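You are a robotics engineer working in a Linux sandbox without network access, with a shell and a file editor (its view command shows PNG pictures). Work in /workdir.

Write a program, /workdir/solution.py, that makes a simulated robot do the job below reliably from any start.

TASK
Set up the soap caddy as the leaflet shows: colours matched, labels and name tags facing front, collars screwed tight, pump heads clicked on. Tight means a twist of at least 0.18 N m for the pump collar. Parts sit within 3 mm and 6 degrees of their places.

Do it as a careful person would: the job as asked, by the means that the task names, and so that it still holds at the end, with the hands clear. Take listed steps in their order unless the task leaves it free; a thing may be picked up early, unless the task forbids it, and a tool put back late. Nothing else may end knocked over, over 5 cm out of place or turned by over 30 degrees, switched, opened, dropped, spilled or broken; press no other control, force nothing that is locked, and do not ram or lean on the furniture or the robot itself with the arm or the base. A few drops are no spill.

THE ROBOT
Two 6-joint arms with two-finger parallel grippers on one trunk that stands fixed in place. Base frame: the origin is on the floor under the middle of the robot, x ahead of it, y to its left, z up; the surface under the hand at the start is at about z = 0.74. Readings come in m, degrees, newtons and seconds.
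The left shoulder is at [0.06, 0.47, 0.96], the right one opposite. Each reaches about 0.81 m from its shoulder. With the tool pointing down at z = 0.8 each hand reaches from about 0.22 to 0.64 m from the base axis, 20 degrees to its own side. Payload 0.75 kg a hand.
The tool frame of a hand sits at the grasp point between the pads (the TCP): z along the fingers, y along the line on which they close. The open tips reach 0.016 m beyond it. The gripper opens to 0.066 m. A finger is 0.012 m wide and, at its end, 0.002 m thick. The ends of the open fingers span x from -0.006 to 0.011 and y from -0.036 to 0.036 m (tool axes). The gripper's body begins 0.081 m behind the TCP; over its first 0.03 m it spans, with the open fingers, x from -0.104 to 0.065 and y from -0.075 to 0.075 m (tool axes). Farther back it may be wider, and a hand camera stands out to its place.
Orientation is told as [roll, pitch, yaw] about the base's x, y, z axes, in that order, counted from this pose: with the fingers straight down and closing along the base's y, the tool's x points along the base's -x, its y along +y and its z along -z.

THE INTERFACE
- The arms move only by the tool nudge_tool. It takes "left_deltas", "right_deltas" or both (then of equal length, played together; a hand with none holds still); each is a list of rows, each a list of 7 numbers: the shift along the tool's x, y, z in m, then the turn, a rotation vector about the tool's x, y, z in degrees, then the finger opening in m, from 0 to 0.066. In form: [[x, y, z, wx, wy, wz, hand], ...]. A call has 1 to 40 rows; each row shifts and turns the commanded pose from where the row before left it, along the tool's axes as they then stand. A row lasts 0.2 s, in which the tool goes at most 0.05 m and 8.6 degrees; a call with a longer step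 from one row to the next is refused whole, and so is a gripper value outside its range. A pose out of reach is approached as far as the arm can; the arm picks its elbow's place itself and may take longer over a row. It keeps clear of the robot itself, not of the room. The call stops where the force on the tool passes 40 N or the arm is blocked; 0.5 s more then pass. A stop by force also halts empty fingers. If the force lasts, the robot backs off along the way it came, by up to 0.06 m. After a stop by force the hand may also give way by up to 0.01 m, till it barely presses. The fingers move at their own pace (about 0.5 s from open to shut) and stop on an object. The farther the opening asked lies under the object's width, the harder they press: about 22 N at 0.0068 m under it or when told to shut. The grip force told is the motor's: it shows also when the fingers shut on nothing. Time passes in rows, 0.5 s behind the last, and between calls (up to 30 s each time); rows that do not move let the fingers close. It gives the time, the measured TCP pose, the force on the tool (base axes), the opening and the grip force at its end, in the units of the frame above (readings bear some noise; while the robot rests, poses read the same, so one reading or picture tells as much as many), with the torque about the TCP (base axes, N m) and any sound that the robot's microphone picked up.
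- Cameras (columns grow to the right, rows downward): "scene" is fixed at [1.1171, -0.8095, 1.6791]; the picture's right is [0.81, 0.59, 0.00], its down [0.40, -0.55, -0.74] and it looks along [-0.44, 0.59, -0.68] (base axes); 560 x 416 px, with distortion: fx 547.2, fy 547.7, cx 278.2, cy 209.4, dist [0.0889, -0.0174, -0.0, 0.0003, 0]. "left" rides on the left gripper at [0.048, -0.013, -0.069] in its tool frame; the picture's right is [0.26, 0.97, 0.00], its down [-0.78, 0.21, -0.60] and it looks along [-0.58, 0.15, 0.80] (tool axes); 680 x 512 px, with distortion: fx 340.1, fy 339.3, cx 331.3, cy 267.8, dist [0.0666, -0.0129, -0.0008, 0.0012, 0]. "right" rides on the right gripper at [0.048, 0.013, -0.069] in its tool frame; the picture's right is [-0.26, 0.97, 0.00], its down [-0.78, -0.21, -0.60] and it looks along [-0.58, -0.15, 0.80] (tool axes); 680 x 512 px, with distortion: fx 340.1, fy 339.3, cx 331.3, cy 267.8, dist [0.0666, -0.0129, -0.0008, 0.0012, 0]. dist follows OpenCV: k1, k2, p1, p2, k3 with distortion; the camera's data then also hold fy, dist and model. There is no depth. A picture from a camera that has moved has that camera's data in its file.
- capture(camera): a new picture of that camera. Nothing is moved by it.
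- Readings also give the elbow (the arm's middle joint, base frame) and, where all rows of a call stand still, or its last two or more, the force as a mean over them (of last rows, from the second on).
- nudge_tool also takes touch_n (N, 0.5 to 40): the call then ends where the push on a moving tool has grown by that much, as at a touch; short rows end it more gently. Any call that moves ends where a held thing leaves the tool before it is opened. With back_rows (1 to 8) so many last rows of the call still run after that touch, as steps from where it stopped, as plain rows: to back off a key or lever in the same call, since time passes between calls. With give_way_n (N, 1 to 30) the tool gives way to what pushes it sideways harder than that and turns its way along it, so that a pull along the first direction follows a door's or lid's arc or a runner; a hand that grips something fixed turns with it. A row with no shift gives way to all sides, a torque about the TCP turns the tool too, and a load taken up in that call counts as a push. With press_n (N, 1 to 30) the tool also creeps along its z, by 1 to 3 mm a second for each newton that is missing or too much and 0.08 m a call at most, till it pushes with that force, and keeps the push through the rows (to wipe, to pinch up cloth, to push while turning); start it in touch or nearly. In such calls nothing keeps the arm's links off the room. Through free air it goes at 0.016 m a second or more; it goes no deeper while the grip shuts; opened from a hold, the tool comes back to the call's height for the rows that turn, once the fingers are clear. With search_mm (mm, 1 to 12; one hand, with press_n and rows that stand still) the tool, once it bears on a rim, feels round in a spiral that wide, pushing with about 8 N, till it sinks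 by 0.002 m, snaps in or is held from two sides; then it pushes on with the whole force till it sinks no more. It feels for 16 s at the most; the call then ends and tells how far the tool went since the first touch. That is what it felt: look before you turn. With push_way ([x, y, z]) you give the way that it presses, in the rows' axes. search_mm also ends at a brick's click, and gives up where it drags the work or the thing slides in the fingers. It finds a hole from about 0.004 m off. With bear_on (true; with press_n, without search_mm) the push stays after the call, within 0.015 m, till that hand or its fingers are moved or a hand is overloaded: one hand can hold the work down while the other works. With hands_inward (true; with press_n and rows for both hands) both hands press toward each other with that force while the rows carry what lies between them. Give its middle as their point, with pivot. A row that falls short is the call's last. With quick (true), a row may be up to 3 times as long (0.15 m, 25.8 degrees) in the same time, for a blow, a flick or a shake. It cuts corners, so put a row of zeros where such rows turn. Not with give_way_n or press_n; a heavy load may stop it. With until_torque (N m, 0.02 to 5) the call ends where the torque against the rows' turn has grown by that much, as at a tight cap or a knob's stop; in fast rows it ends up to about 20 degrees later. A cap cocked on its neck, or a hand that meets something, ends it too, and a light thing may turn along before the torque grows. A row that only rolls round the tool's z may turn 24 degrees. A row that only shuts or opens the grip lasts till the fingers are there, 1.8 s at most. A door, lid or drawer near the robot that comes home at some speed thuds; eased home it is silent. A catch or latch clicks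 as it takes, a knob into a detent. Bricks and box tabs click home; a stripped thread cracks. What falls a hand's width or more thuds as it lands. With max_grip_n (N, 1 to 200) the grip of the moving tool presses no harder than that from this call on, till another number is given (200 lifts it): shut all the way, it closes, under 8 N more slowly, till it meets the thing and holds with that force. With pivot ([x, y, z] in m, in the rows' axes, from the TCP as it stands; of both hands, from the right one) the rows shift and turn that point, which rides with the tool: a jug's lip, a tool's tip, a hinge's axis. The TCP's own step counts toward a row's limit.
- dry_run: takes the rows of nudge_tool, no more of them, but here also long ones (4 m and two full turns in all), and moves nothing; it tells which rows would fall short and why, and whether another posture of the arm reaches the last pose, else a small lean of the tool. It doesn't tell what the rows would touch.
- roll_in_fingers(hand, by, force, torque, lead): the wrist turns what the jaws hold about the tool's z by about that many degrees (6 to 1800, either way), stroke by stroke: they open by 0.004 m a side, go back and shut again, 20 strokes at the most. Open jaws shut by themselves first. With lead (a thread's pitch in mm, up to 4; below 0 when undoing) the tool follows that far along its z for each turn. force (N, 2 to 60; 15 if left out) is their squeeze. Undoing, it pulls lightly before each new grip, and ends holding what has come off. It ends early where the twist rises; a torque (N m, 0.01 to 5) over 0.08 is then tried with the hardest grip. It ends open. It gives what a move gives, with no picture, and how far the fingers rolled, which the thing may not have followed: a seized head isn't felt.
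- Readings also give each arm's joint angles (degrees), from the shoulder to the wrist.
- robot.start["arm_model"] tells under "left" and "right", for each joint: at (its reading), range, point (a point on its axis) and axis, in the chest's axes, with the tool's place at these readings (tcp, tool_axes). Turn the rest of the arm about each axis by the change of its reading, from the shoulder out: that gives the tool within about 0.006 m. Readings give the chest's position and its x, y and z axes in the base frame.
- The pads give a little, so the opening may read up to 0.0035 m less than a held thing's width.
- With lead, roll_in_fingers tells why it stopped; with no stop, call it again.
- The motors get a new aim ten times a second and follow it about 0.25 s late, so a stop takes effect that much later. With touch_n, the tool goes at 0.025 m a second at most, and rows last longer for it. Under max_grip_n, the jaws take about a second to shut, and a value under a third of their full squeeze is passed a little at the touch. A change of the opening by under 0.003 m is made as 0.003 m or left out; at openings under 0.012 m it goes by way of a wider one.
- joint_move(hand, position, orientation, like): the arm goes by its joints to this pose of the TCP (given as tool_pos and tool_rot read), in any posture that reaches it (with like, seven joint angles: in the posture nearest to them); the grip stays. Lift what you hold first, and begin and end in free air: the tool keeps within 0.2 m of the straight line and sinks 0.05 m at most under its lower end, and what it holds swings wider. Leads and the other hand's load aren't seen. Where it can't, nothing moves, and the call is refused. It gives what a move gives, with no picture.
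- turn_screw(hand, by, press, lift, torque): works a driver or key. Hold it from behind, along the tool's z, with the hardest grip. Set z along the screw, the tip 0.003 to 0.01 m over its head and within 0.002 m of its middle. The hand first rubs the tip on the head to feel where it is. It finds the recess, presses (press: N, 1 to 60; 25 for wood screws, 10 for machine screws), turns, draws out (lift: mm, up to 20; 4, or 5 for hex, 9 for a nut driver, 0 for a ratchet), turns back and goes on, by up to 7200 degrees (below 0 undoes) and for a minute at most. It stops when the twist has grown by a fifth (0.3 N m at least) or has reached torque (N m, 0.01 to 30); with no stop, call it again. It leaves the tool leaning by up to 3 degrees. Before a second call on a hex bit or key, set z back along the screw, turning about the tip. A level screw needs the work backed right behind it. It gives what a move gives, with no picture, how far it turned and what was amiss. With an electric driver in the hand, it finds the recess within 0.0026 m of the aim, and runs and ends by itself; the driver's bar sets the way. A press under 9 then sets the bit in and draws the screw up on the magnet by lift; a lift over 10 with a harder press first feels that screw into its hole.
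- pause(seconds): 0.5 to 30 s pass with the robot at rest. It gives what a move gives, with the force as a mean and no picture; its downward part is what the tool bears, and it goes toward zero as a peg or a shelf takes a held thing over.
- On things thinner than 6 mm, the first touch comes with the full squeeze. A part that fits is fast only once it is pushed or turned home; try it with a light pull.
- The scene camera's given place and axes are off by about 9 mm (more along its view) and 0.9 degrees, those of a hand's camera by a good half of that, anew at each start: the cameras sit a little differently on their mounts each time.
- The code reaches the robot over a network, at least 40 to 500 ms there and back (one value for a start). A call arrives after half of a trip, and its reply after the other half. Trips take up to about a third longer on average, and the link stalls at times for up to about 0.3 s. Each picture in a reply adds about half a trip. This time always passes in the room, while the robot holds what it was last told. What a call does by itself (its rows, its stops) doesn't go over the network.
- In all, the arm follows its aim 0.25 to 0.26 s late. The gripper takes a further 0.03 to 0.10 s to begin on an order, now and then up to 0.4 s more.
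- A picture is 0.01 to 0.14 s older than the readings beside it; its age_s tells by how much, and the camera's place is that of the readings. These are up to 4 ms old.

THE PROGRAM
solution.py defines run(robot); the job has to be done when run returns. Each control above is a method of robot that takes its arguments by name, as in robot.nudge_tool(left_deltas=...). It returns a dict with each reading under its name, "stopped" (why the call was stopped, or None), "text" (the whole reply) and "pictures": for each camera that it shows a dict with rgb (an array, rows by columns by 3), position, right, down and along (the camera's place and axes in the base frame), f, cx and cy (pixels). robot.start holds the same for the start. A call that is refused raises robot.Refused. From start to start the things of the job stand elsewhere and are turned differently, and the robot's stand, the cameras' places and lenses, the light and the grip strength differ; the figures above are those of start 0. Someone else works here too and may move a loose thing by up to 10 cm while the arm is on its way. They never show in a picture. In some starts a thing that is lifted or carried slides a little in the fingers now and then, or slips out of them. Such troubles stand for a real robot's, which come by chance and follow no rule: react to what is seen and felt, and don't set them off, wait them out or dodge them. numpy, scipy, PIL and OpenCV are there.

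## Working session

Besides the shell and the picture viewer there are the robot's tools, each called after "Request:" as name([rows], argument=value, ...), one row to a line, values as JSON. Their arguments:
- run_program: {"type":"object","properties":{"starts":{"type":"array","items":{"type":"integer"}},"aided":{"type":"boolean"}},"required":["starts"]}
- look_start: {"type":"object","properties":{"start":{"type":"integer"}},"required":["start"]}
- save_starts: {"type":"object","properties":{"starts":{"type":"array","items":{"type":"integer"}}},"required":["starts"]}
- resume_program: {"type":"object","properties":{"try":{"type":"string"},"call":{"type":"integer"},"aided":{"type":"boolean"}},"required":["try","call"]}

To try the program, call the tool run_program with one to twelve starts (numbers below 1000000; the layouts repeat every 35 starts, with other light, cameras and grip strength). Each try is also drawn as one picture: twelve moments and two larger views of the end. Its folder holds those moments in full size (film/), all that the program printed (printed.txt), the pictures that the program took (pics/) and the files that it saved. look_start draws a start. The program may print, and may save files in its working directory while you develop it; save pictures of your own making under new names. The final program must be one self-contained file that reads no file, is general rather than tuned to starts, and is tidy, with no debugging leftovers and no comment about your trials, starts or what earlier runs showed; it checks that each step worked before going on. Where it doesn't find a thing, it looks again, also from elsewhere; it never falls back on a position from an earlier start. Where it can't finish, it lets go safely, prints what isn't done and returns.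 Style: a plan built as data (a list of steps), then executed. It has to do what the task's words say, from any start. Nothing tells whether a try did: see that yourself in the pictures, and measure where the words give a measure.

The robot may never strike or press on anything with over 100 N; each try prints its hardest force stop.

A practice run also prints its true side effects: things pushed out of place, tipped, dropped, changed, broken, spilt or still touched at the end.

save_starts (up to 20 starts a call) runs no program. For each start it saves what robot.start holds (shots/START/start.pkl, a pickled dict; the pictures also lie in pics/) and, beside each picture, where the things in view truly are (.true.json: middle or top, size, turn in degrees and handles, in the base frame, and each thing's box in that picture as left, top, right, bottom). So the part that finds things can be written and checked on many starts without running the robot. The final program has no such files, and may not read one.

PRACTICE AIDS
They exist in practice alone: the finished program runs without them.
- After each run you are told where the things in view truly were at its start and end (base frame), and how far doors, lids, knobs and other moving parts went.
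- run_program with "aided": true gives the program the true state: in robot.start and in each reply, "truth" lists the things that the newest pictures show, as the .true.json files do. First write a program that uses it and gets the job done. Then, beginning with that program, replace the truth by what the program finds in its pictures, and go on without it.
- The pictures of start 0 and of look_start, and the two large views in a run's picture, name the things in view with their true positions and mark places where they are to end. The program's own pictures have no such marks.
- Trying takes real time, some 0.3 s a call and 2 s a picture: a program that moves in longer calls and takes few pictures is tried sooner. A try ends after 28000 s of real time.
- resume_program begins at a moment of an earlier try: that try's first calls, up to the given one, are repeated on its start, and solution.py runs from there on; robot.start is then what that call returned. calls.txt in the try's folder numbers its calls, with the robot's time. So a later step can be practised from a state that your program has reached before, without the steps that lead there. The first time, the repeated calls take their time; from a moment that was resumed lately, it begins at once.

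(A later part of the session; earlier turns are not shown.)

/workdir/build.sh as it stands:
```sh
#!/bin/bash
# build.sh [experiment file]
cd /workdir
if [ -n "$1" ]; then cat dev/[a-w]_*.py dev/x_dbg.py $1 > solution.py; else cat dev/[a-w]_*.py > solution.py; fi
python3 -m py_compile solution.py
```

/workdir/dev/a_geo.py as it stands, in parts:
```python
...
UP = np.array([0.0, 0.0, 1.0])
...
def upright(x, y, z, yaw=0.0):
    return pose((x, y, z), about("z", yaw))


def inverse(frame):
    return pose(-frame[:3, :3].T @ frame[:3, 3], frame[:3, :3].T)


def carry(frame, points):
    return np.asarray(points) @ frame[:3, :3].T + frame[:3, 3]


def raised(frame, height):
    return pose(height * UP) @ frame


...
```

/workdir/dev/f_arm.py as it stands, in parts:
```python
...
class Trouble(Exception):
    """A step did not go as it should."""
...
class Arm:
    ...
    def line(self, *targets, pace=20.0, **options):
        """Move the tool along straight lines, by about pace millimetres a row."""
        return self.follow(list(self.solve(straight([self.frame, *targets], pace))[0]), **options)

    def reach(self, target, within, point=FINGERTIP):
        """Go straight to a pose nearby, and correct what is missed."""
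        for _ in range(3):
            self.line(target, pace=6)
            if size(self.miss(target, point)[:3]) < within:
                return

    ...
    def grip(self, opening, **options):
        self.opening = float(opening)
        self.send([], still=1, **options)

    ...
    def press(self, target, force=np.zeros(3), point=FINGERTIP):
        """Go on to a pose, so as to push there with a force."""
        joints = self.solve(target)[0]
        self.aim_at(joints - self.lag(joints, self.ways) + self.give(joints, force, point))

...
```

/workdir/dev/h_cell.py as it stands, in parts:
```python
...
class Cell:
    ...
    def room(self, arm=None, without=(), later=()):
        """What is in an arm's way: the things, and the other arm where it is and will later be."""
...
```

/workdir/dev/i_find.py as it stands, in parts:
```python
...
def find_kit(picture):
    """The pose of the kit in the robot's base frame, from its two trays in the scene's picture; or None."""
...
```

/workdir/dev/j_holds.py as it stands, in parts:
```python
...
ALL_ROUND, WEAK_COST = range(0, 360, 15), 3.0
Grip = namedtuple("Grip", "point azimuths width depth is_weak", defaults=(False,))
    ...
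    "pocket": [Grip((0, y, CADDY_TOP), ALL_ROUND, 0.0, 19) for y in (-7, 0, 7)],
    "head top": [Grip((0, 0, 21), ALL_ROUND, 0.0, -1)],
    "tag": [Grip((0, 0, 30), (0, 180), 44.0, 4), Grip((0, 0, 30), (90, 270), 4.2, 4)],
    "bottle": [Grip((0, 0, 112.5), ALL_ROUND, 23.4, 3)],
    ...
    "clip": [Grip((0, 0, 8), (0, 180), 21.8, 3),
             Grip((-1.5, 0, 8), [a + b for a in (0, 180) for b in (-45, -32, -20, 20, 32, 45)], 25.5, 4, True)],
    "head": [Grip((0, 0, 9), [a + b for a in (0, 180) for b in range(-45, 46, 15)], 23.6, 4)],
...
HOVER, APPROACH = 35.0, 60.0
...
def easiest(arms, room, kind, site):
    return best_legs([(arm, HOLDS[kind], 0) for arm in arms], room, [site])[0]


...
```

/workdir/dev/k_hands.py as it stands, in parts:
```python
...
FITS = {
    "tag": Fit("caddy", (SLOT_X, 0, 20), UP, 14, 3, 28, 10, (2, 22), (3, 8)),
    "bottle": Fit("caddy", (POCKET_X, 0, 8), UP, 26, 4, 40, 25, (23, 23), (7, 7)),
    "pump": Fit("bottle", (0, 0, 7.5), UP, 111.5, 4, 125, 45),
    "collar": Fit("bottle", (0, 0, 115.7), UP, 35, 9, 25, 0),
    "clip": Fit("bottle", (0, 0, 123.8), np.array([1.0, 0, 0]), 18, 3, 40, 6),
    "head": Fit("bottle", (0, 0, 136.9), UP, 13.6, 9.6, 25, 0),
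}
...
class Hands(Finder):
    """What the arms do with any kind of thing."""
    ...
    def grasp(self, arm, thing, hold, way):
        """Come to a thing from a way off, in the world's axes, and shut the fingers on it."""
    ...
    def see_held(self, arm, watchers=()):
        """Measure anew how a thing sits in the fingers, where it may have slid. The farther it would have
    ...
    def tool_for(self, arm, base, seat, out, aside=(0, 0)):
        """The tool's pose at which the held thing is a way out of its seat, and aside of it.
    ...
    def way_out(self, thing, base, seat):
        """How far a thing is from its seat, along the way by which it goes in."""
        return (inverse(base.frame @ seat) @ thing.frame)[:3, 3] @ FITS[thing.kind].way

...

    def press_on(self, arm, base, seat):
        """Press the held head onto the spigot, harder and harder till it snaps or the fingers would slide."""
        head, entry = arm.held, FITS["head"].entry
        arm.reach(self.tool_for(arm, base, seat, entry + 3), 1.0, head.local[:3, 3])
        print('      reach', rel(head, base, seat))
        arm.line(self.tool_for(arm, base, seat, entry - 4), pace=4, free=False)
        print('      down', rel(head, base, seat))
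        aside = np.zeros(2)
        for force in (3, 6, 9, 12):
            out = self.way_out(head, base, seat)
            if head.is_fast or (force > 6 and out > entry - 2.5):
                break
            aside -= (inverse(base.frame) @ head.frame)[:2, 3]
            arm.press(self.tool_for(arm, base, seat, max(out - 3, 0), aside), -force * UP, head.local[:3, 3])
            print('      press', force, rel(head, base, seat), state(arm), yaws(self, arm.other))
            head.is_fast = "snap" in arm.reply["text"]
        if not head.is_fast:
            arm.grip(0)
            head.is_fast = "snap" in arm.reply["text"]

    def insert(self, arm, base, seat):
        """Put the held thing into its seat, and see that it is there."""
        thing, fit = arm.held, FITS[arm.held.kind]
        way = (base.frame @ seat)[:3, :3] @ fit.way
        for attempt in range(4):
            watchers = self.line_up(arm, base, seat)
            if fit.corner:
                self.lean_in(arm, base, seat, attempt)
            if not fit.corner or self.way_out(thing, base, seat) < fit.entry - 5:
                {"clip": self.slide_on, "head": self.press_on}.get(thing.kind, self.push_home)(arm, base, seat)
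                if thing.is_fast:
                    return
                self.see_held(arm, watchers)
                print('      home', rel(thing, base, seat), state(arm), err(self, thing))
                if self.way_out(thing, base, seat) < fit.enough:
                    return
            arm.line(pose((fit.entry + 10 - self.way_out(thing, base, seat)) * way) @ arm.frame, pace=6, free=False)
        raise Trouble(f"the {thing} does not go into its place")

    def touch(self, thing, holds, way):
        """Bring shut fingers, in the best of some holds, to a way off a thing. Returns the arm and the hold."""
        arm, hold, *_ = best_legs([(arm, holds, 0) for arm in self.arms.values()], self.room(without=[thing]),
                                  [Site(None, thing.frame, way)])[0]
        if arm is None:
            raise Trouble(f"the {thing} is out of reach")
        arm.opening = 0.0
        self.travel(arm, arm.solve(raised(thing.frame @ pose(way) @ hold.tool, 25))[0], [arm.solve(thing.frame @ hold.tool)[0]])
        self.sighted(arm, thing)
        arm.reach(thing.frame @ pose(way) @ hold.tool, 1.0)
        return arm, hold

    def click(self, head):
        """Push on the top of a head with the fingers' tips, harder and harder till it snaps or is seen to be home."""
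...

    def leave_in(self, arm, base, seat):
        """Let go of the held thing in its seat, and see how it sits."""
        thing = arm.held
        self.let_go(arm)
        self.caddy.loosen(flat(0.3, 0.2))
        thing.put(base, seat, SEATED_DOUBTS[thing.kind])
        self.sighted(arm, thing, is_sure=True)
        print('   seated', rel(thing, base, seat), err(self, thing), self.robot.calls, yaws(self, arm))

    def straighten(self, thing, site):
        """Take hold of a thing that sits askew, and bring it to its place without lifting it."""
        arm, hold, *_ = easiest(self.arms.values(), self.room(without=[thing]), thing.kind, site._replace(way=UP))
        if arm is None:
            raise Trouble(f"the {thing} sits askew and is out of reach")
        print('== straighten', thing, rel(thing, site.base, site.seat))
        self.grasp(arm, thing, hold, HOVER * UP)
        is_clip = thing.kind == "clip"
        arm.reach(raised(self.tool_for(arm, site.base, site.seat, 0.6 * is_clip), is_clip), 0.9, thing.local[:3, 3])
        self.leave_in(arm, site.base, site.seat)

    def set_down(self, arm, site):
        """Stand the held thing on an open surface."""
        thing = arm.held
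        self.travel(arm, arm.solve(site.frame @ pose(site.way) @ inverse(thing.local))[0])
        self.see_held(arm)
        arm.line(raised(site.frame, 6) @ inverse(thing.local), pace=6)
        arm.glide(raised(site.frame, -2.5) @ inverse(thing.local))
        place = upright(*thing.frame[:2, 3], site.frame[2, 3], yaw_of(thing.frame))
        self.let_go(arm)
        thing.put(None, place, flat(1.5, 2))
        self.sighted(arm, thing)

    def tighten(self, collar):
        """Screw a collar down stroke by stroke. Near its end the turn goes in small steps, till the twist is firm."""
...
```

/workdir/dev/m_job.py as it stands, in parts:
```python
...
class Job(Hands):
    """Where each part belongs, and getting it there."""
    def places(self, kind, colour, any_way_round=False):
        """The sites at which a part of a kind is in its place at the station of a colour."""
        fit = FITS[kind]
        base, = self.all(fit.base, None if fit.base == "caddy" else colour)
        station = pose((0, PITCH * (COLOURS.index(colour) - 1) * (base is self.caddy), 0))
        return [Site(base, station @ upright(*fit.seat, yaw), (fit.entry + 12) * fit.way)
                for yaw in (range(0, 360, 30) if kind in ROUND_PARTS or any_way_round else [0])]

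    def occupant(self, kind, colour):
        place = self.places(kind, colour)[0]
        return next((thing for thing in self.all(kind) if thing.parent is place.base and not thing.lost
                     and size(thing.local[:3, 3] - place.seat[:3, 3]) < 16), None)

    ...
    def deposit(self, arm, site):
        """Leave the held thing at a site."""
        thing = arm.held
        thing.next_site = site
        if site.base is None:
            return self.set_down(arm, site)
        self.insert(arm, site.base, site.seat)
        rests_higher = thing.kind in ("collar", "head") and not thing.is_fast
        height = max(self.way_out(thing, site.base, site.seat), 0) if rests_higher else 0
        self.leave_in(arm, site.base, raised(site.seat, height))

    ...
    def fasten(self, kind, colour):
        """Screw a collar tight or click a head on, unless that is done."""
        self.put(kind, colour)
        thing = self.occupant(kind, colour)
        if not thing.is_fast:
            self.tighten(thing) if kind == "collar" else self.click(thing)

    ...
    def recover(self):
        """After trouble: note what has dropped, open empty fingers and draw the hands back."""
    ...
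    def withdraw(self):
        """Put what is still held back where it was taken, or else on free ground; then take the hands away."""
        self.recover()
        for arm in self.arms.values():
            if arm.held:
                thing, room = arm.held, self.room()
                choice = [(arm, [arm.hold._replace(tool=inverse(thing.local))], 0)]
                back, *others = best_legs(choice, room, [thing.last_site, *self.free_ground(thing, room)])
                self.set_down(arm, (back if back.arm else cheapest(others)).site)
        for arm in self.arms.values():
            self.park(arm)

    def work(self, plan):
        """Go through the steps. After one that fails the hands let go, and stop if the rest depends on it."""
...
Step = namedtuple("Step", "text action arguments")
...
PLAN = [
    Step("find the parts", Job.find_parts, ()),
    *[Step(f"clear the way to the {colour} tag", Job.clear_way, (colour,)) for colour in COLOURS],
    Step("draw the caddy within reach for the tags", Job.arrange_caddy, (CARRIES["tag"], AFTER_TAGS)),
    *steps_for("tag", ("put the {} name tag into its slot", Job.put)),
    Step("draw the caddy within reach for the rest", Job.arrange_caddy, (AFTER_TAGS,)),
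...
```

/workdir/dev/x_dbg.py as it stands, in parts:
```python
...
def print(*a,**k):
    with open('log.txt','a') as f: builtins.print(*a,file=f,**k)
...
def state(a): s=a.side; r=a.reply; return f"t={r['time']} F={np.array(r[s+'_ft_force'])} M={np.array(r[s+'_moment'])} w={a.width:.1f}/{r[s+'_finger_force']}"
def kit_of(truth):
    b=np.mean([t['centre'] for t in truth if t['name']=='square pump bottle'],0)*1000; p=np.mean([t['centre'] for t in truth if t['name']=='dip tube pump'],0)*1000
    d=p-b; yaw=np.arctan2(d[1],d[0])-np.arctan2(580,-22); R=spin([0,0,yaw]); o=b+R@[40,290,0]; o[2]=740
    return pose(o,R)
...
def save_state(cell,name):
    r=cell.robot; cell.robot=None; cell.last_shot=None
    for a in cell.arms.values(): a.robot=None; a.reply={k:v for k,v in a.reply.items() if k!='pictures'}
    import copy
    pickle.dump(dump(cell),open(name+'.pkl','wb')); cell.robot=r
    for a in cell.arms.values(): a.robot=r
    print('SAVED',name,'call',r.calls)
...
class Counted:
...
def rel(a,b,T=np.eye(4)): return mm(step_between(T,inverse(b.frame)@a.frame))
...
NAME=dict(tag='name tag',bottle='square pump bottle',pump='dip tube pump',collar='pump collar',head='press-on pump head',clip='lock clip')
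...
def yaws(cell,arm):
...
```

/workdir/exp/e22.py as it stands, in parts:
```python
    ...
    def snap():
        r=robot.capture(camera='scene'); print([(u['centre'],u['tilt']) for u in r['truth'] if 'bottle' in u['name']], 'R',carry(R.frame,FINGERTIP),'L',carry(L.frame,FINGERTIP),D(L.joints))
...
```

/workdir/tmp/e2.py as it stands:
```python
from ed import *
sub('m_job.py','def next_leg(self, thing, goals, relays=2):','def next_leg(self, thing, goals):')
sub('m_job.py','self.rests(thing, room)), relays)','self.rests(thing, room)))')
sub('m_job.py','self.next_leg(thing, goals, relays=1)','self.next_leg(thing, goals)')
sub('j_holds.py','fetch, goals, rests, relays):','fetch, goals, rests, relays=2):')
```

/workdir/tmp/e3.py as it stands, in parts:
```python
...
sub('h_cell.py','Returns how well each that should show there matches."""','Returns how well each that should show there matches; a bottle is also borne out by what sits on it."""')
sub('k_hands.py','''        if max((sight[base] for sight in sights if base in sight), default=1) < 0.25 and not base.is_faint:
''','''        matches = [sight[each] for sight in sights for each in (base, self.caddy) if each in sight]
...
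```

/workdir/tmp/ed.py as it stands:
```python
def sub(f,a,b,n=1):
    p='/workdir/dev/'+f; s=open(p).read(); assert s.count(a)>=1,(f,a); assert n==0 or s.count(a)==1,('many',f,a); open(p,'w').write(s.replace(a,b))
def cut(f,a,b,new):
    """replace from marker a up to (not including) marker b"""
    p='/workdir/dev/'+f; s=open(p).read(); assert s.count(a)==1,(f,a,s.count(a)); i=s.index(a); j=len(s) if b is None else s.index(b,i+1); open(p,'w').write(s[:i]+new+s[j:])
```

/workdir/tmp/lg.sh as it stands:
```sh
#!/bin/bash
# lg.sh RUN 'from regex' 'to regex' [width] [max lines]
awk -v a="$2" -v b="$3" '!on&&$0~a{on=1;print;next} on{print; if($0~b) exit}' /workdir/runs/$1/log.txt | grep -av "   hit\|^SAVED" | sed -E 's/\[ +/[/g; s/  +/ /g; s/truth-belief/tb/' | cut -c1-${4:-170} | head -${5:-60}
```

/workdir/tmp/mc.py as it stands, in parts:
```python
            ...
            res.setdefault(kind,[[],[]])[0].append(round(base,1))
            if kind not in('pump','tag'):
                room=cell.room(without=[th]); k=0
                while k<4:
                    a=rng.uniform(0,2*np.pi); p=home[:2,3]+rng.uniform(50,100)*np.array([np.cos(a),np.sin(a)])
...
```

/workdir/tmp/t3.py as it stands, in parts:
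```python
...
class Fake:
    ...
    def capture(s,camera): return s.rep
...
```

View /workdir/tmp/a.png

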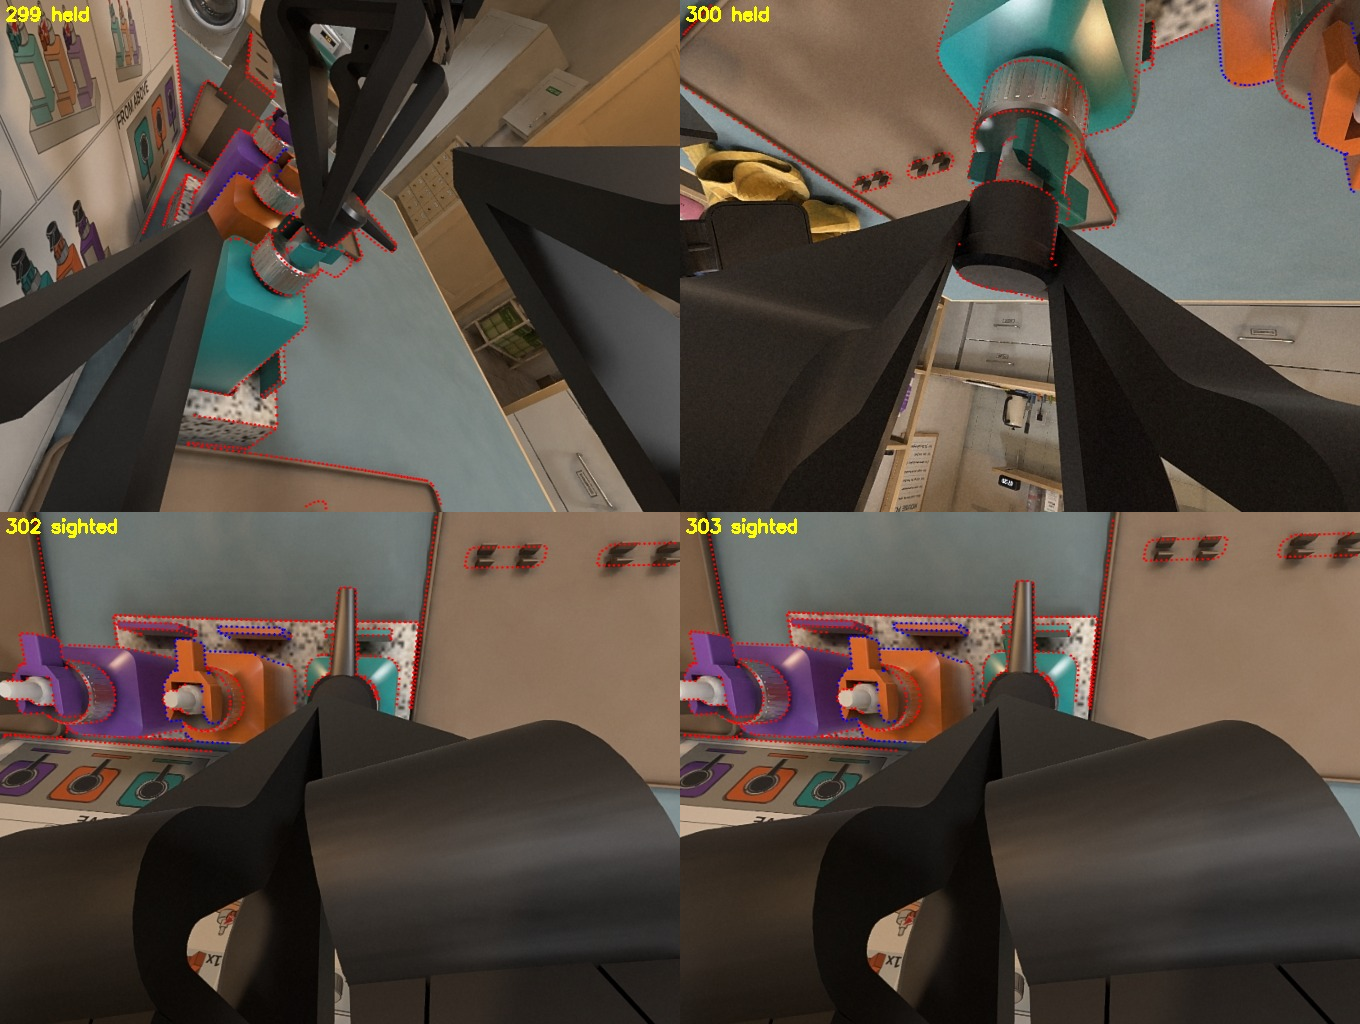

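```bash
cd /workdir/tmp; cat > e4.py <<'EOF'
from ed import *
sub('m_job.py','thing, room = arm.held, self.room()\n                choice','thing, room = arm.held, self.room(without=self.missing)\n                choice')
EOF
python3 e4.py; cd ..; cat > exp/e53.py <<'EOF'
YAWS=True
_attempt=Job.attempt
def attempt(cell,step):
    print('STEP',step.text,'call',cell.robot.calls)
    return _attempt(cell,step)
Job.attempt=attempt
def heights(cell):
    cell.robot.capture(camera='scene'); T=cell.robot.truth
    print('   HEIGHTS',[(u['name'][:6],carry(inverse(cell.K),1000*np.array(u['centre'])).round(1).tolist(),u['yaw']) for u in T if u['name'] in (NAME['head'],NAME['pump'],NAME['clip']) and u['centre'][2]>0.78])
def run(robot):
    robot=Counted(robot)
    cell=Job(robot,find_kit(robot.start['pictures']['scene'])); cell.K=kit_of(robot.start['truth']); robot.truth=robot.start['truth']
    cell.work([PLAN[0],*PLAN[8:21],PLAN[22],PLAN[23]])
    save_state(cell,'s1')
    # A: purple without clip
    cell.attempt(Step('A',Job.put,('head','purple'))); heights(cell); print('A fast',cell.occupant('head','purple').is_fast)
    # B: orange, light press only, then fingertip
    full=Hands.press_on
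    def light(self,arm,base,seat):
        head,entry=arm.held,FITS['head'].entry
        arm.reach(self.tool_for(arm, base, seat, entry + 3), 1.0, head.local[:3, 3])
        arm.line(self.tool_for(arm, base, seat, entry - 4), pace=4, free=False)
        arm.press(self.tool_for(arm, base, seat, 6), -3 * UP, head.local[:3, 3]); print('light',rel(head,base,seat),state(arm))
    Hands.press_on=light
    cell.attempt(Step('B',Job.put,('head','orange'))); heights(cell)
    Hands.press_on=full
    try: cell.click(cell.occupant('head','orange'))
    except Trouble as e: print('B trouble',e); cell.recover()
    heights(cell)
    # C: teal with a turned clip
    clip=cell.occupant('clip','teal'); p=cell.places('clip','teal')[0]
    cell.straighten(clip,p._replace(seat=p.seat@upright(1,0,0,-15))); heights(cell)
    cell.attempt(Step('C',Job.put,('head','teal'))); heights(cell); print('C fast',cell.occupant('head','teal').is_fast)
    cell.withdraw()
EOF
./build.sh exp/e53.py
```

```text
(no output)
```

Request:
run_program(starts=[5,0], aided=true)

```text
start 5: the program ran to its end; ended at 1311 s after 704 calls; force stops 0; side effects: none; picture: runs/053_start5/film.png
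truly, at the start (base frame, m): square pump bottle middle [0.434, -0.351, 0.803], turned 99.0 degrees; name tag middle [0.528, -0.265, 0.762], turned 91.0 degrees; dip tube pump middle [0.405, 0.156, 0.819], turned 91.0 degrees; lock clip middle [0.612, -0.434, 0.75], turned 91.0 degrees; square pump bottle middle [0.433, -0.266, 0.803], turned 85.0 degrees; name tag middle [0.53, -0.435, 0.762], turned 91.0 degrees; dip tube pump middle [0.404, 0.228, 0.819], turned 91.0 degrees; lock clip middle [0.611, -0.349, 0.75], turned 91.0 degrees; square pump bottle middle [0.435, -0.436, 0.803], turned 95.0 degrees; name tag middle [0.529, -0.35, 0.762], turned 91.0 degrees; dip tube pump middle [0.404, 0.3, 0.819], turned 91.0 degrees; lock clip middle [0.61, -0.264, 0.75], turned 91.0 degrees; pump collar middle [0.503, 0.144, 0.752], turned 91.0 degrees; press-on pump head middle [0.596, 0.149, 0.754], turned 106.0 degrees; pump collar middle [0.501, 0.229, 0.752], turned 91.0 degrees; press-on pump head middle [0.595, 0.228, 0.754], turned 81.0 degrees
truly, at the end (base frame, m): square pump bottle middle [0.417, -0.101, 0.807], turned 90.0 degrees; name tag middle [0.528, -0.265, 0.762], turned 91.0 degrees; lock clip middle [0.425, -0.104, 0.878], turned 74.0 degrees; square pump bottle middle [0.418, -0.029, 0.807], turned 90.0 degrees; name tag middle [0.53, -0.435, 0.762], turned 91.0 degrees; lock clip middle [0.424, -0.029, 0.878], turned 92.0 degrees; square pump bottle middle [0.417, 0.042, 0.807], turned 89.0 degrees; name tag middle [0.529, -0.35, 0.762], turned 91.0 degrees; lock clip middle [0.61, -0.264, 0.75], turned 91.0 degrees; pump collar middle [0.417, -0.101, 0.864], turned -39.0 degrees; press-on pump head middle [0.431, 0.042, 0.896], turned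 89.0 degrees; pump collar middle [0.418, -0.029, 0.864], turned 106.0 degrees; press-on pump head middle [0.431, -0.03, 0.901], turned 89.0 degrees; pump collar middle [0.417, 0.042, 0.864], turned 78.0 degrees; press-on pump head middle [0.431, -0.101, 0.896], turned 90.0 degrees; yellow pyjama top middle [0.527, -0.604, 0.775], its own corners (two of the hem, then the upper outer ends) [[0.599, -0.606, 0.742], [0.54, -0.607, 0.741], [0.486, -0.515, 0.744], [0.59, -0.667, 0.741]], the middle of its top edge [0.428, -0.584, 0.742], 19% lying open

start 0: the program ran to its end; ended at 1450 s after 733 calls; force stops 0; side effects: none; picture: runs/053_start0/film.png
truly, at the start (base frame, m): square pump bottle middle [0.48, -0.305, 0.803], turned 98.0 degrees; name tag middle [0.575, -0.22, 0.762], turned 90.0 degrees; dip tube pump middle [0.458, 0.203, 0.819], turned 90.0 degrees; lock clip middle [0.657, -0.39, 0.75], turned 90.0 degrees; square pump bottle middle [0.48, -0.22, 0.803], turned 84.0 degrees; name tag middle [0.575, -0.39, 0.762], turned 90.0 degrees; dip tube pump middle [0.458, 0.275, 0.819], turned 90.0 degrees; lock clip middle [0.657, -0.305, 0.75], turned 90.0 degrees; square pump bottle middle [0.48, -0.39, 0.803], turned 94.0 degrees; name tag middle [0.575, -0.305, 0.762], turned 90.0 degrees; dip tube pump middle [0.458, 0.347, 0.819], turned 90.0 degrees; lock clip middle [0.657, -0.22, 0.75], turned 90.0 degrees; pump collar middle [0.555, 0.19, 0.752], turned 90.0 degrees; press-on pump head middle [0.648, 0.193, 0.754], turned 105.0 degrees; pump collar middle [0.555, 0.275, 0.752], turned 90.0 degrees; press-on pump head middle [0.631, 0.281, 0.754], turned 82.0 degrees
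truly, at the end (base frame, m): square pump bottle middle [0.473, -0.075, 0.807], turned 88.0 degrees; name tag middle [0.575, -0.22, 0.762], turned 90.0 degrees; dip tube pump middle [0.474, -0.074, 0.827], turned -2.0 degrees; lock clip middle [0.482, -0.077, 0.878], turned 73.0 degrees; square pump bottle middle [0.475, -0.003, 0.807], turned 89.0 degrees; name tag middle [0.575, -0.39, 0.762], turned 90.0 degrees; lock clip middle [0.483, -0.002, 0.878], turned 95.0 degrees; square pump bottle middle [0.476, 0.069, 0.807], turned 88.0 degrees; name tag middle [0.575, -0.305, 0.762], turned 90.0 degrees; lock clip middle [0.657, -0.22, 0.75], turned 90.0 degrees; pump collar middle [0.473, -0.075, 0.864], turned -43.0 degrees; press-on pump head middle [0.489, 0.069, 0.896], turned 89.0 degrees; pump collar middle [0.475, -0.003, 0.864], turned -43.0 degrees; press-on pump head middle [0.488, -0.004, 0.899], turned 88.0 degrees; pump collar middle [0.476, 0.069, 0.864], turned 46.0 degrees; press-on pump head middle [0.487, -0.074, 0.896], turned 91.0 degrees
```

```bash
cd /workdir/tmp; for r in 053_start5 053_start0; do echo "#### $r"; ./lg.sh $r '^STEP A' 'XXXX' 260 200 | grep -av "^ look"; done
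```

```text
#### 053_start5
STEP A call 544
== head left lean 12 az 165 up w23.6 cost 0.11 [-50.51 104.09 144.79] passes 0
 own [-0.01 -1.18 21.61 -0.06 0.16 0. ] [-0.32 -0.19 -0.59 0.36 0.43 0.18] tb [-0.37 -0.63 -1.02]
 obs [0.06 -1.28 21.88 0.58 0.57 0.08] [-0.17 -0.15 -0.84 0.71 -0.25 0.18] tb [-0.49 -0.45 -1.17]
 reach [0.14 -0.36 15.93 -0.29 -0.05 -0.14]
 down [0.63 -0.46 10.77 -0.36 -0.28 -0.23]
 press 3 [0.19 0.73 7.68 -0.02 -0.18 -0.24] t=1122.8 F=[1.6 -1.6 7.5] M=[0.05 0.06 -0.03] w=23.1/24.9 TRUE c(0,1,1d) h(1,0,0d)
 press 6 [0.65 -0.02 5.62 -0.19 -0.31 -0.29] t=1123.7 F=[3. -1.9 14.2] M=[0.1 0.01 -0.01] w=23.1/24.9 TRUE c(0,1,1d) h(1,0,0d)
 ! 1124.6 ['heard: snap']
 press 9 [-0.04 0.61 1.03 0.1 -0.16 0.09] t=1124.6 F=[4. -4.1 15. ] M=[0.08 -0.04 0.02] w=23.1/25.2 TRUE c(0,1,1d) h(1,-1,0d)
 seated [0.13 -0.15 0.49 0.01 0.04 -0.13] tb [-0.42 -0.76 0.06] 576 TRUE c(0,1,1d) c(0,1,1d) h(1,0,0d)
 HEIGHTS [('lock c', [-46.7, -39.9, 138.0], 90.0), ('dip tu', [-52.7, 32.2, 87.0], -5.0), ('lock c', [-45.7, 33.1, 138.0], 91.0), ('dip tu', [-51.8, 103.2, 87.0], -65.0), ('press-', [-37.8, 103.0, 156.0], 89.0)]
A fast True
STEP B call 578
== head left lean 18 az 125 down w23.6 cost 0.31 [-52.02 32.26 145.08] passes 0
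 own [-1.08 -0.01 22.13 0.79 0.46 -0.14] [0.28 0.07 -0.14 -1.24 0.1 0.53] tb [0.33 -0.81 -0.81]
 obs [-0.7 -0.34 22.04 0.88 0. -0.34] [-0.17 0.1 0.05 -1.55 -0.16 0.84] tb [0.09 -0.39 -0.86]
light [0.43 0.36 6.89 -0.16 -0.3 0.11] t=1166.0 F=[2.1 -2.3 5.9] M=[0.11 0.05 0.02] w=23.9/25.3
 home [0.06 0.61 6.74 -0.42 0.96 -0.08] t=1166.0 F=[2.1 -2.3 5.9] M=[0.11 0.05 0.02] w=23.9/25.3 tb [0.08 -0.69 -0.37]
 seated [0.26 0.29 -0.2 -0.17 0.52 -0.52] tb [-0.15 -1.26 -0.3 ] 606 TRUE c(0,1,1d) c(0,-0,2d) h(1,-1,-1d) h(1,0,0d)
 HEIGHTS [('dip tu', [-53.7, -39.8, 87.0], 147.0), ('lock c', [-46.7, -39.9, 138.0], 90.0), ('dip tu', [-52.7, 32.2, 87.0], -5.0), ('lock c', [-45.7, 32.1, 138.0], 92.0), ('dip tu', [-51.8, 103.2, 87.0], -65.0), ('press-', [-37.8, 103.0, 156.0], 89.0), ('press
 click 4 [1.19 -1.98 0.91 -0.28 0.05 -0.48] t=1189.9 F=[2.4 3.4 12.9] M=[-0.17 0.02 0.01] w=0.0/18.9
 click 8 [1.41 -1.86 1.39 -0.29 0.05 -0.49] t=1190.7 F=[-1.6 -2.4 14.8] M=[0.1 -0.11 0.03] w=0.0/18.6
 click 12 [1.71 -1.54 1.81 -0.19 -0.01 -0.48] t=1191.5 F=[0.8 0.2 23.2] M=[-0.04 -0.07 -0.03] w=0.0/19.3
 click 15 [1.92 -1.22 2.23 -0.14 -0.08 -0.52] t=1192.3 F=[3. 3. 29.2] M=[-0.09 0.08 -0.04] w=0.0/18.6
 click 18 [1.93 -0.5 2.43 -0.01 -0.14 -0.49] t=1193.1 F=[0.5 -0.6 26.9] M=[0.04 -0.19 0.01] w=0.0/18.5
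 clicked False [0.34 0.25 141.63 -0.19 0.47 -0.74]
B trouble the head does not click on
 HEIGHTS [('dip tu', [-53.7, -39.8, 87.0], 148.0), ('lock c', [-46.7, -39.9, 138.0], 90.0), ('dip tu', [-51.7, 32.2, 87.0], -5.0), ('lock c', [-45.7, 32.1, 138.0], 92.0), ('dip tu', [-51.8, 103.2, 87.0], -65.0), ('press-', [-37.8, 103.0, 156.0], 89.0), ('press
== straighten teal clip [-0.34 0.14 0.03 0. -0. 14.66]
 seated [0.82 -0.59 -0. 0. 0. 0.12] tb [-1.06 -0.49 0.02] 641 TRUE c(2,-0,-15d) c(-1,-0,2d) h(-0,-1,-1d) h(1,0,0d)
 HEIGHTS [('dip tu', [-53.7, -39.8, 87.0], 148.0), ('lock c', [-45.7, -42.9, 138.0], 74.0), ('dip tu', [-52.7, 32.2, 87.0], -5.0), ('lock c', [-45.7, 32.1, 138.0], 92.0), ('dip tu', [-51.8, 103.2, 87.0], -65.0), ('press-', [-37.8, 103.0, 156.0], 89.0), ('press
STEP C call 643
== head left lean 0 az 136 down w23.6 cost 2.73 [95. 350. 4.] passes 0
== head left lean 36 az 255 up w23.6 cost 0.73 [-52.94 -39.94 145.05] passes 0
 own [1.47 0.98 20.94 0.39 -0.35 0.18] [1.36 -0.03 -1.59 0.48 0.17 0.2 ] tb [-0.39 70.29 -15.59]
 obs [0.68 1.78 20.65 0.58 -0.64 -0. ] [0.3 -0.06 -2. 0.64 0.23 0.55] tb [0.41 69.57 -15.36]
 reach [0.57 -0.6 18.23 -0.3 -0.17 0.01]
 down [0.61 -1.12 11.42 -0.16 -0.54 -0.36]
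 press 3 [0.03 0.2 8.72 0.07 -0.24 -0.34] t=1289.4 F=[0.9 0. 6.8] M=[-0.02 -0.07 0.02] w=24.1/24.7 TRUE c(3,-1,-15d) c(-1,-0,2d) h(-0,-1,-1d) h(1,0,0d)
 press 6 [0.17 0.77 5.22 0.05 -0.28 -0.38] t=1290.3 F=[2.2 -3.4 9.8] M=[0.05 -0.04 0.02] w=24.1/24.8 TRUE c(3,-0,-16d) c(-1,-0,2d) h(-0,-1,-1d) h(1,0,0d)
 ! 1291.2 ['heard: snap']
 press 9 [-0.23 1.54 -0.06 0.44 -0.14 -0.05] t=1291.2 F=[0. -0.4 12.8] M=[-0.18 -0.17 -0.02] w=24.1/24.4 TRUE c(2,-1,-16d) c(-1,-0,2d) h(-0,-1,-1d) h(1,0,0d)
 seated [-0.07 0.21 0.14 -0.16 -0.21 0.35] tb [0.84 70.84 5.26] 697 TRUE c(2,-1,-16d) c(-1,-0,2d) h(-0,-1,-1d) h(1,0,0d)
 HEIGHTS [('dip tu', [-53.7, -39.8, 87.0], 148.0), ('lock c', [-45.7, -42.9, 138.0], 74.0), ('dip tu', [-52.7, 32.2, 87.0], -5.0), ('lock c', [-45.7, 32.1, 138.0], 92.0), ('dip tu', [-51.8, 103.2, 87.0], -65.0), ('press-', [-37.8, 103.0, 156.0], 89.0), ('press
C fast True
#### 053_start0
STEP A call 561
== head left lean 24 az 150 down w23.6 cost 0.33 [-41.18 83.67 145.11] passes 0
 own [-0.02 -0.03 19.11 -0.1 0.39 -0.03] [-0.88 0.05 0.26 -0.74 -1.03 -0.05] tb [-0.91 0.06 0.22]
 obs [0.02 -0.06 19.19 0.16 0.32 -0.14] [-0.97 0.07 0.25 -0.9 -0.9 0.17] tb [-0.97 0.21 0.15]
 reach [0.69 -0.32 17.57 -0.11 -0.01 -0.09]
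 down [0.59 -0.18 9.39 0.03 -0.4 0.08]
 press 3 [-0.2 0.3 5.63 0.03 -0.46 0.09] t=1225.6 F=[2.5 -1.2 9.3] M=[0.03 0.11 -0.01] w=24.0/22.2 TRUE c(1,0,0d) c(1,1,0d) h(1,0,1d)
 press 6 [0.03 0.08 4.04 -0.12 -0.46 0.17] t=1226.9 F=[2.2 -1.5 13.2] M=[0.06 0.02 -0.03] w=24.0/22.2 TRUE c(1,0,0d) c(1,1,0d) h(-0,0,1d)
 ! 1228.2 ['heard: snap']
 press 9 [0. 0.41 -0.01 -0.05 -0.4 0.19] t=1228.2 F=[4. -2.6 16.7] M=[0.02 -0.03 -0.03] w=24.0/22.1 TRUE c(1,0,0d) c(1,1,0d) h(1,0,1d)
 seated [0.03 0.06 0.19 0.05 0.07 -0.46] tb [-1.81 -0.33 0.06] 593 TRUE c(1,0,0d) c(1,1,0d) h(-0,0,1d)
 HEIGHTS [('dip tu', [-46.0, -60.0, 87.0], -2.0), ('lock c', [-38.0, -60.0, 138.0], 88.0), ('dip tu', [-45.0, 12.0, 87.0], 146.0), ('lock c', [-37.0, 13.0, 138.0], 89.0), ('dip tu', [-44.0, 84.0, 87.0], 111.0), ('press-', [-31.0, 84.0, 156.0], 89.0)]
A fast True
STEP B call 595
== head left lean 24 az 126 down w23.6 cost 0.49 [-43.51 13.06 145.14] passes 0
 own [-1.23 0.69 18.43 0.2 -0.03 0.03] [-0.84 0.06 -1.28 -0.97 -1.4 -0.78] tb [-1.74 -0.14 -0.23]
 obs [-1.24 0.72 18.17 0.41 -0.36 -0. ] [-0.72 0.1 -1.05 -1.3 -1.47 -0.6 ] tb [-1.71 -0.05 -0.04]
light [-0.57 1.25 10.84 0.04 0.01 0.03] t=1273.6 F=[3.6 -4.1 2.3] M=[0.08 0.03 -0.03] w=24.0/21.6
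 home [-0.3 1. 11. 0.32 0.24 0.12] t=1273.6 F=[3.6 -4.1 2.3] M=[0.08 0.03 -0.03] w=24.0/21.6 tb [-1.7 -0.36 0.25]
 own [-1.21 0.11 19.39 0.08 0.37 0.13] [-0.8 0.08 -1.27 -1.74 -1.01 -0.96] tb [-1.69 -0.4 -0.12]
 obs [-1.31 0.22 19.45 0.36 0.36 0.05] [-0.68 0.09 -1.37 -1.89 -0.81 -0.8 ] tb [-1.59 -0.4 -0.17]
light [-0.14 -0.57 5.38 -0.11 -0.18 -0.2 ] t=1290.8 F=[2.8 -2.4 9.1] M=[-0.01 0.03 0. ] w=24.0/21.7
 home [-0.12 -1.14 4.95 -0.78 0.99 -1.68] t=1290.8 F=[2.8 -2.4 9.1] M=[-0.01 0.03 0. ] w=24.0/21.7 tb [-1.9 0.21 0.46]
 seated [-0.17 -0.58 0.34 0.07 0.26 -1.69] tb [-1.76 -0.07 -0.05] 640 TRUE c(1,0,0d) c(1,0,6d) h(1,-1,-1d) h(-0,0,1d)
 HEIGHTS [('dip tu', [-46.0, -60.0, 87.0], -2.0), ('lock c', [-38.0, -60.0, 138.0], 88.0), ('dip tu', [-46.0, 11.0, 87.0], 146.0), ('lock c', [-38.0, 13.0, 138.0], 95.0), ('dip tu', [-44.0, 84.0, 87.0], 111.0), ('press-', [-31.0, 84.0, 156.0], 89.0), ('press-'
 click 4 [-0.26 -0.68 -0.85 -0.2 0.14 -0.01] t=1314.5 F=[-2. -3. 9.5] M=[0.12 -0.08 0.01] w=0.0/17.7
 click 8 [0.93 -0.54 0.12 0.05 0.06 0.05] t=1315.4 F=[0.2 0.6 15.8] M=[-0.01 0.05 0. ] w=0.0/17.1
 click 12 [1.22 0.22 0.96 0.22 -0.11 0.18] t=1316.4 F=[-4.8 -4.1 17.5] M=[0.16 -0.07 0.06] w=0.0/17.5
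 click 15 [0.97 0.28 1.19 0.08 -0.04 0.25] t=1317.3 F=[1.8 3.1 28.7] M=[-0.08 0.05 -0.05] w=0.0/17.5
 click 18 [1.21 1.04 2.32 0.12 -0.37 0.35] t=1318.3 F=[-1.2 -1.7 24.5] M=[0.29 -0.11 0.03] w=0.0/17.7
 clicked False [-0.06 -0.79 139.71 0.25 0.06 -1.69]
B trouble the head does not click on
 HEIGHTS [('dip tu', [-46.0, -60.0, 87.0], -2.0), ('lock c', [-38.0, -60.0, 138.0], 88.0), ('dip tu', [-45.0, 11.0, 87.0], 146.0), ('lock c', [-37.0, 13.0, 138.0], 95.0), ('dip tu', [-44.0, 84.0, 87.0], 111.0), ('press-', [-31.0, 84.0, 156.0], 89.0), ('press-'
== straighten teal clip [0.49 0.2 -0.05 0. 0. 14.32]
 seated [0.9 -0.45 -0. 0. -0. -0.24] tb [-1.63 -0.08 0. ] 672 TRUE c(2,-1,-15d) c(1,0,6d) h(-0,-1,-1d) h(-0,0,1d)
 HEIGHTS [('dip tu', [-46.0, -60.0, 87.0], -2.0), ('lock c', [-38.0, -63.0, 138.0], 73.0), ('dip tu', [-45.0, 11.0, 87.0], 146.0), ('lock c', [-37.0, 13.0, 138.0], 95.0), ('press-', [-31.0, 84.0, 156.0], 89.0), ('press-', [-32.0, 11.0, 159.0], 88.0)]
STEP C call 674
== head left lean 12 az 134 up w23.6 cost 3.10 [95. 350. 4.] passes 0
== head left lean 42 az 231 down w23.6 cost 1.01 [-44.71 -60.54 145.08] passes 0
 own [-0.59 0.18 20.08 0.53 -0.12 -0.38] [0.07 -0.24 0.78 5.34 0.59 2.38] tb [0.07 71.58 -16.82]
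 obs [-0.65 0.18 19.96 0.89 0.78 -1.02] [0.15 -0.29 0.9 6.01 1.53 2.61] tb [-0.1 71.87 -16.46]
 reach [0.41 0.55 16.16 0.02 0.05 0.21]
 down [0.16 -0.4 9.82 0.06 -0.11 -0.16]
 press 3 [-0.11 0.44 6.27 0.27 -0.07 -0.19] t=1429.3 F=[1.7 -1.4 7. ] M=[0.02 0.06 0.1 ] w=24.3/21.9 TRUE c(2,-0,-15d) c(1,0,6d) h(-0,-1,-1d) h(-0,0,1d)
 press 6 [0.09 0.44 4.35 0.06 0.01 0.03] t=1430.6 F=[-1.1 2.8 12.3] M=[0.01 -0.05 0.04] w=24.3/21.7 TRUE c(3,-1,-15d) c(1,0,6d) h(-0,-1,-1d) h(-0,0,1d)
 ! 1431.9 ['heard: snap']
 press 9 [0.15 1.05 -0.26 0.3 0.2 0.37] t=1431.9 F=[1.4 -0.5 14.4] M=[-0.16 0.03 0.01] w=24.0/21.3 TRUE c(2,-0,-15d) c(1,0,6d) h(-0,-1,-1d) h(-0,0,1d)
 seated [0.07 0.53 0.16 -0.3 -0.22 1.06] tb [-0.58 70.67 3.12] 726 TRUE c(3,-0,-15d) c(1,0,6d) h(-0,-1,-1d) h(-0,0,1d)
 HEIGHTS [('dip tu', [-46.0, -59.0, 87.0], -2.0), ('lock c', [-38.0, -62.0, 138.0], 73.0), ('dip tu', [-45.0, 11.0, 87.0], 146.0), ('lock c', [-37.0, 13.0, 138.0], 95.0), ('dip tu', [-44.0, 84.0, 87.0], 111.0), ('press-', [-31.0, 84.0, 156.0], 89.0), ('press-'
C fast True
```

```bash
cd /workdir/tmp; cat > e5.py <<'EOF'
from ed import *
cut('k_hands.py','    def press_on(','    def insert(','''    def press_on(self, arm, base, seat):
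        """Lower the held head onto the spigot and click it on."""
        head, entry = arm.held, FITS["head"].entry
        arm.reach(self.tool_for(arm, base, seat, entry + 3), 1.0, head.local[:3, 3])
        print('      reach', rel(head, base, seat))
        arm.line(self.tool_for(arm, base, seat, entry - 4), pace=4, free=False)
        print('      down', rel(head, base, seat))
        self.click(arm, base, seat)

    def click(self, arm, base, seat):
        """Press the held head down, harder and harder till it snaps. Stop if it has missed the spigot."""
        head, aside = arm.held, np.zeros(2)
        for force in range(3, 22, 3):
            out = self.way_out(head, base, seat)
            if force > 9 and out > FITS["head"].entry - 2.5:
                break
            aside -= (inverse(base.frame) @ head.frame)[:2, 3]
            arm.press(self.tool_for(arm, base, seat, max(out - 3, 0), aside), -force * UP, head.local[:3, 3])
            print('      press', force, rel(head, base, seat), state(arm), yaws(self, arm.other))
            if "snap" in arm.reply["text"]:
                break
        if "snap" not in arm.reply["text"]:
            arm.grip(0)
        head.is_fast = "snap" in arm.reply["text"]

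''')
cut('k_hands.py','    def touch(','    def leave_in(','')
cut('k_hands.py','    def straighten(','    def set_down(','''    def regrip(self, thing, site):
        """Take hold of a thing that is at a site, more or less. Returns the arm."""
        arm, hold, *_ = easiest(self.arms.values(), self.room(without=[thing]), thing.kind, site._replace(way=UP))
        if arm is None:
            raise Trouble(f"the {thing} does not sit as it should, and is out of reach")
        print('== regrip', thing, rel(thing, site.base, site.seat))
        self.grasp(arm, thing, hold, HOVER * UP)
        return arm

    def straighten(self, thing, site):
        """Bring a thing that sits askew to its place, without lifting it."""
        arm, is_clip = self.regrip(thing, site), thing.kind == "clip"
        arm.reach(raised(self.tool_for(arm, site.base, site.seat, 0.6 * is_clip), is_clip), 0.9, thing.local[:3, 3])
        self.leave_in(arm, site.base, site.seat)

    def press_again(self, head, site):
        """Press a head that was not heard to snap. If it still is not, it has to be seen to be home."""
        arm = self.regrip(head, site)
        self.click(arm, site.base, site.seat)
        self.see_held(arm)
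        if not head.is_fast and self.way_out(head, site.base, site.seat) > FITS["head"].enough:
            raise Trouble("the head does not click on")
        head.is_fast = True
        self.leave_in(arm, site.base, site.seat)

''')
sub('k_hands.py','UP, 13.6, 9.6, 25, 0)','UP, 13.6, 1.5, 25, 0)')
sub('j_holds.py','''    "head top": [Grip((0, 0, 21), ALL_ROUND, 0.0, -1)],\n''','')
sub('j_holds.py','''(-45, -32, -20, 20, 32, 45)], 25.5, 4, True)],''','''(-45, -32, -20, 20, 32, 45)], 25.5, 4, True),
             Grip((6.7, 3.1, 8), (70, 250), 38.4, 4, True), Grip((6.7, -3.1, 8), (110, 290), 38.4, 4, True)],''')
sub('m_job.py','''        rests_higher = thing.kind in ("collar", "head") and not thing.is_fast
        height = max(self.way_out(thing, site.base, site.seat), 0) if rests_higher else 0
''','''        height = max(self.way_out(thing, site.base, site.seat), 0) if thing.kind == "collar" else 0
''')
sub('m_job.py','''            self.tighten(thing) if kind == "collar" else self.click(thing)''','''            self.tighten(thing) if kind == "collar" else self.press_again(thing, self.places(kind, colour)[0])''')
EOF
python3 e5.py; sed -i "s/if kind not in('pump','tag'):/if kind in sys.argv[3]:/; s/while k<4/while k<int(sys.argv[4])/" mc.py; (python3 mc.py 33,22,17,0 1 clip 8 > mc1.txt &  python3 mc.py 8,30,12,5 2 clip 8 > mc2.txt; wait); cat mc1.txt mc2.txt | grep -v "tag\|bottle\|pump\|collar\|head"
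```

```text
33 [570.  35.] [-43. -37.] 53 s
    clip [14.4, 3.4, 0.5] [20.0, ('INF', 217.0, -190.0, 5), ('INF', 87.0, -127.0, -28), ('INF', 116.0, -132.0, 67), 19.0, ('INF', 185.0, -132.0, 26), ('INF', 148.0, -125.0, 43), ('INF', 133.0, -117.0, -40), 4.0, 14.0, 3.0, 12.0, 3.0, 12.0, 3.0, 4.0, 9.0, 1.0, 2.0, 0.0, 9.0, ('INF', 218.0, -330.0, 6), 9.0, 10.0]
22 [522. 140.] [-43. -37.] 67 s
    clip [13.0, 4.4, 2.3] [12.0, 11.0, ('INF', 145.0, -136.0, -5), 13.0, 11.0, 11.0, 15.0, ('INF', 117.0, -129.0, 8), 4.0, 4.0, 5.0, 5.0, 5.0, 13.0, ('INF', 151.0, -203.0, -31), ('INF', 164.0, -224.0, -17), 7.0, 2.0, 5.0, 11.0, 2.0, 2.0, 4.0, 11.0]
17 [516. -77.] [-43.  37.] 42 s
    clip [1.9, 0.3, 0.1] [11.0, 14.0, ('INF', 175.0, -132.0, -15), 10.0, 2.0, 5.0, 4.0, 1.0, 9.0, 0.0, 1.0, 9.0, 0.0, 1.0, 0.0, 0.0, 0.0, 0.0, 8.0, 0.0, 0.0, 0.0, 1.0, 0.0]
0 [520. -15.] [-43.  18.] 26 s
    clip [3.6, 1.0, 0.2] [('INF', 178.0, -127.0, 39), 4.0, 4.0, ('INF', 228.0, -209.0, -58), 12.0, 5.0, 11.0, 12.0, 5.0, 9.0, 1.0, 1.0, 1.0, 1.0, 1.0, 3.0, ('INF', 221.0, -391.0, -69), 0.0, 1.0, 8.0, 1.0, 2.0, 0.0, 0.0]
8 [569.  39.] [-43. -37.] 53 s
    clip [10.7, 4.4, 0.5] [15.0, ('INF', 90.0, -117.0, -4), ('INF', 158.0, -115.0, 25), 10.0, ('INF', 56.0, -140.0, 13), 10.0, 15.0, ('INF', 103.0, -113.0, 40), 15.0, 13.0, 15.0, 4.0, 9.0, 13.0, 13.0, 14.0, 1.0, 1.0, 1.0, 1.0, 10.0, ('INF', 228.0, -382.0, 68), 1.0, 9.0]
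30 [517. 146.] [-43. -37.] 68 s
    clip [12.5, 3.9, 2.8] [('INF', 133.0, -129.0, -11), 8.0, 3.0, 11.0, 12.0, ('INF', 167.0, -126.0, -45), 4.0, ('INF', 99.0, -113.0, -55), 12.0, 12.0, 12.0, 4.0, 12.0, 4.0, 4.0, 5.0, 3.0, 3.0, ('INF', 220.0, -394.0, 2), ('INF', 225.0, -367.0, -37), 12.0, 11.0, 3.0, 3.0]
12 [515. -56.] [-43.  37.] 45 s
    clip [3.6, 0.6, 0.1] [12.0, 4.0, 5.0, 4.0, 11.0, 4.0, 11.0, 12.0, 1.0, 1.0, 5.0, 1.0, 1.0, 1.0, 1.0, 9.0, 9.0, 0.0, 0.0, 0.0, 0.0, 0.0, 12.0, 0.0]
5 [470. -60.] [-43.  37.] 18 s
    clip [1.5, 0.2, 0.0] [1.0, 1.0, 1.0, 9.0, 1.0, 9.0, 1.0, 9.0, 0.0, 0.0, 0.0, 0.0, 2.0, 1.0, 0.0, 0.0, 0.0, 0.0, 0.0, 2.0, 0.0, 0.0, 0.0, ('INF', 221.0, -402.0, 38)]
```

```bash
cd /workdir/runs; for d in 04* 05[01]*; do [ -f $d/log.txt ] || continue; awk -v d=$d '/^STEP 1 /{on=1} on&&/^   review/{r=$0} on&&/^      hit/{ if($(NF-4)+0>0.6 || $0 ~ / 0\.[7-9][0-9]* \[/) print d, r, $0}' $d/log.txt | sed -E 's/ +/ /g' | sort -u -k1,4 | head -3; done
```

```text
047_start7 review collar hit collar 0.74 0.92 [ 68.62 247.04 4. ] 0
047_start7 review head hit head 0.58 0.0 [ 40.16 -50.74 0. ] -15
047_start7 review purple clip hit purple clip 0.21 0.22 [ 115.24 -437.65 0. ] -174
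047_start8 review orange tag hit orange tag 0.52 0.0 [ 30.52 157.4 4. ] -15
047_start8 review purple clip hit purple clip 0.35 0.17 [ 1.86 186.65 4. ] 90
047_start8 review teal tag hit teal tag 0.34 0.18 [ 10.04 -121.79 -0. ] -91
048_start52 review orange clip hit orange clip 0.66 0.89 [ 130.32 -203.46 4.01] 0
048_start52 review purple clip hit purple clip 0.68 0.93 [38.26 95.47 -0. ] -26
050_start103 review orange clip hit orange clip 0.47 0.0 [ 13.68 -23.16 0. ] -15
050_start43 review caddy hit caddy 0.23 0.0 [ 6.85 -156.96 4. ] 48
050_start54 review head hit head 0.54 0.93 [ 32.04 193.48 4.01] 84
050_start58 review purple bottle hit purple bottle 0.3 0.08 [ 45.94 169.68 4. ] -45
050_start66 review teal bottle hit teal bottle 0.66 0.8 [ -42.04 -292.87 3.98] 7
051_start103 review purple clip hit purple clip 0.68 0.85 [ 82.65 -177.75 4. ] -107
051_start104 review collar hit collar 0.42 0.34 [ 2.04 51.38 -0. ] 0
051_start40 review head hit head 0.58 0.89 [ 35.54 345.67 4. ] 56
051_start57 review collar hit collar 0.51 0.15 [ 96.63 286.2 4. ] 0
051_start63 review orange bottle hit orange bottle 0.23 0.18 [ 85. 180.21 4. ] -2
051_start82 review purple clip hit purple clip 0.73 0.91 [ 82.42 -274.21 4.01] 0
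051_start92 review orange clip hit orange clip 0.59 0.85 [ 128.34 -188.2 4.01] -13
```

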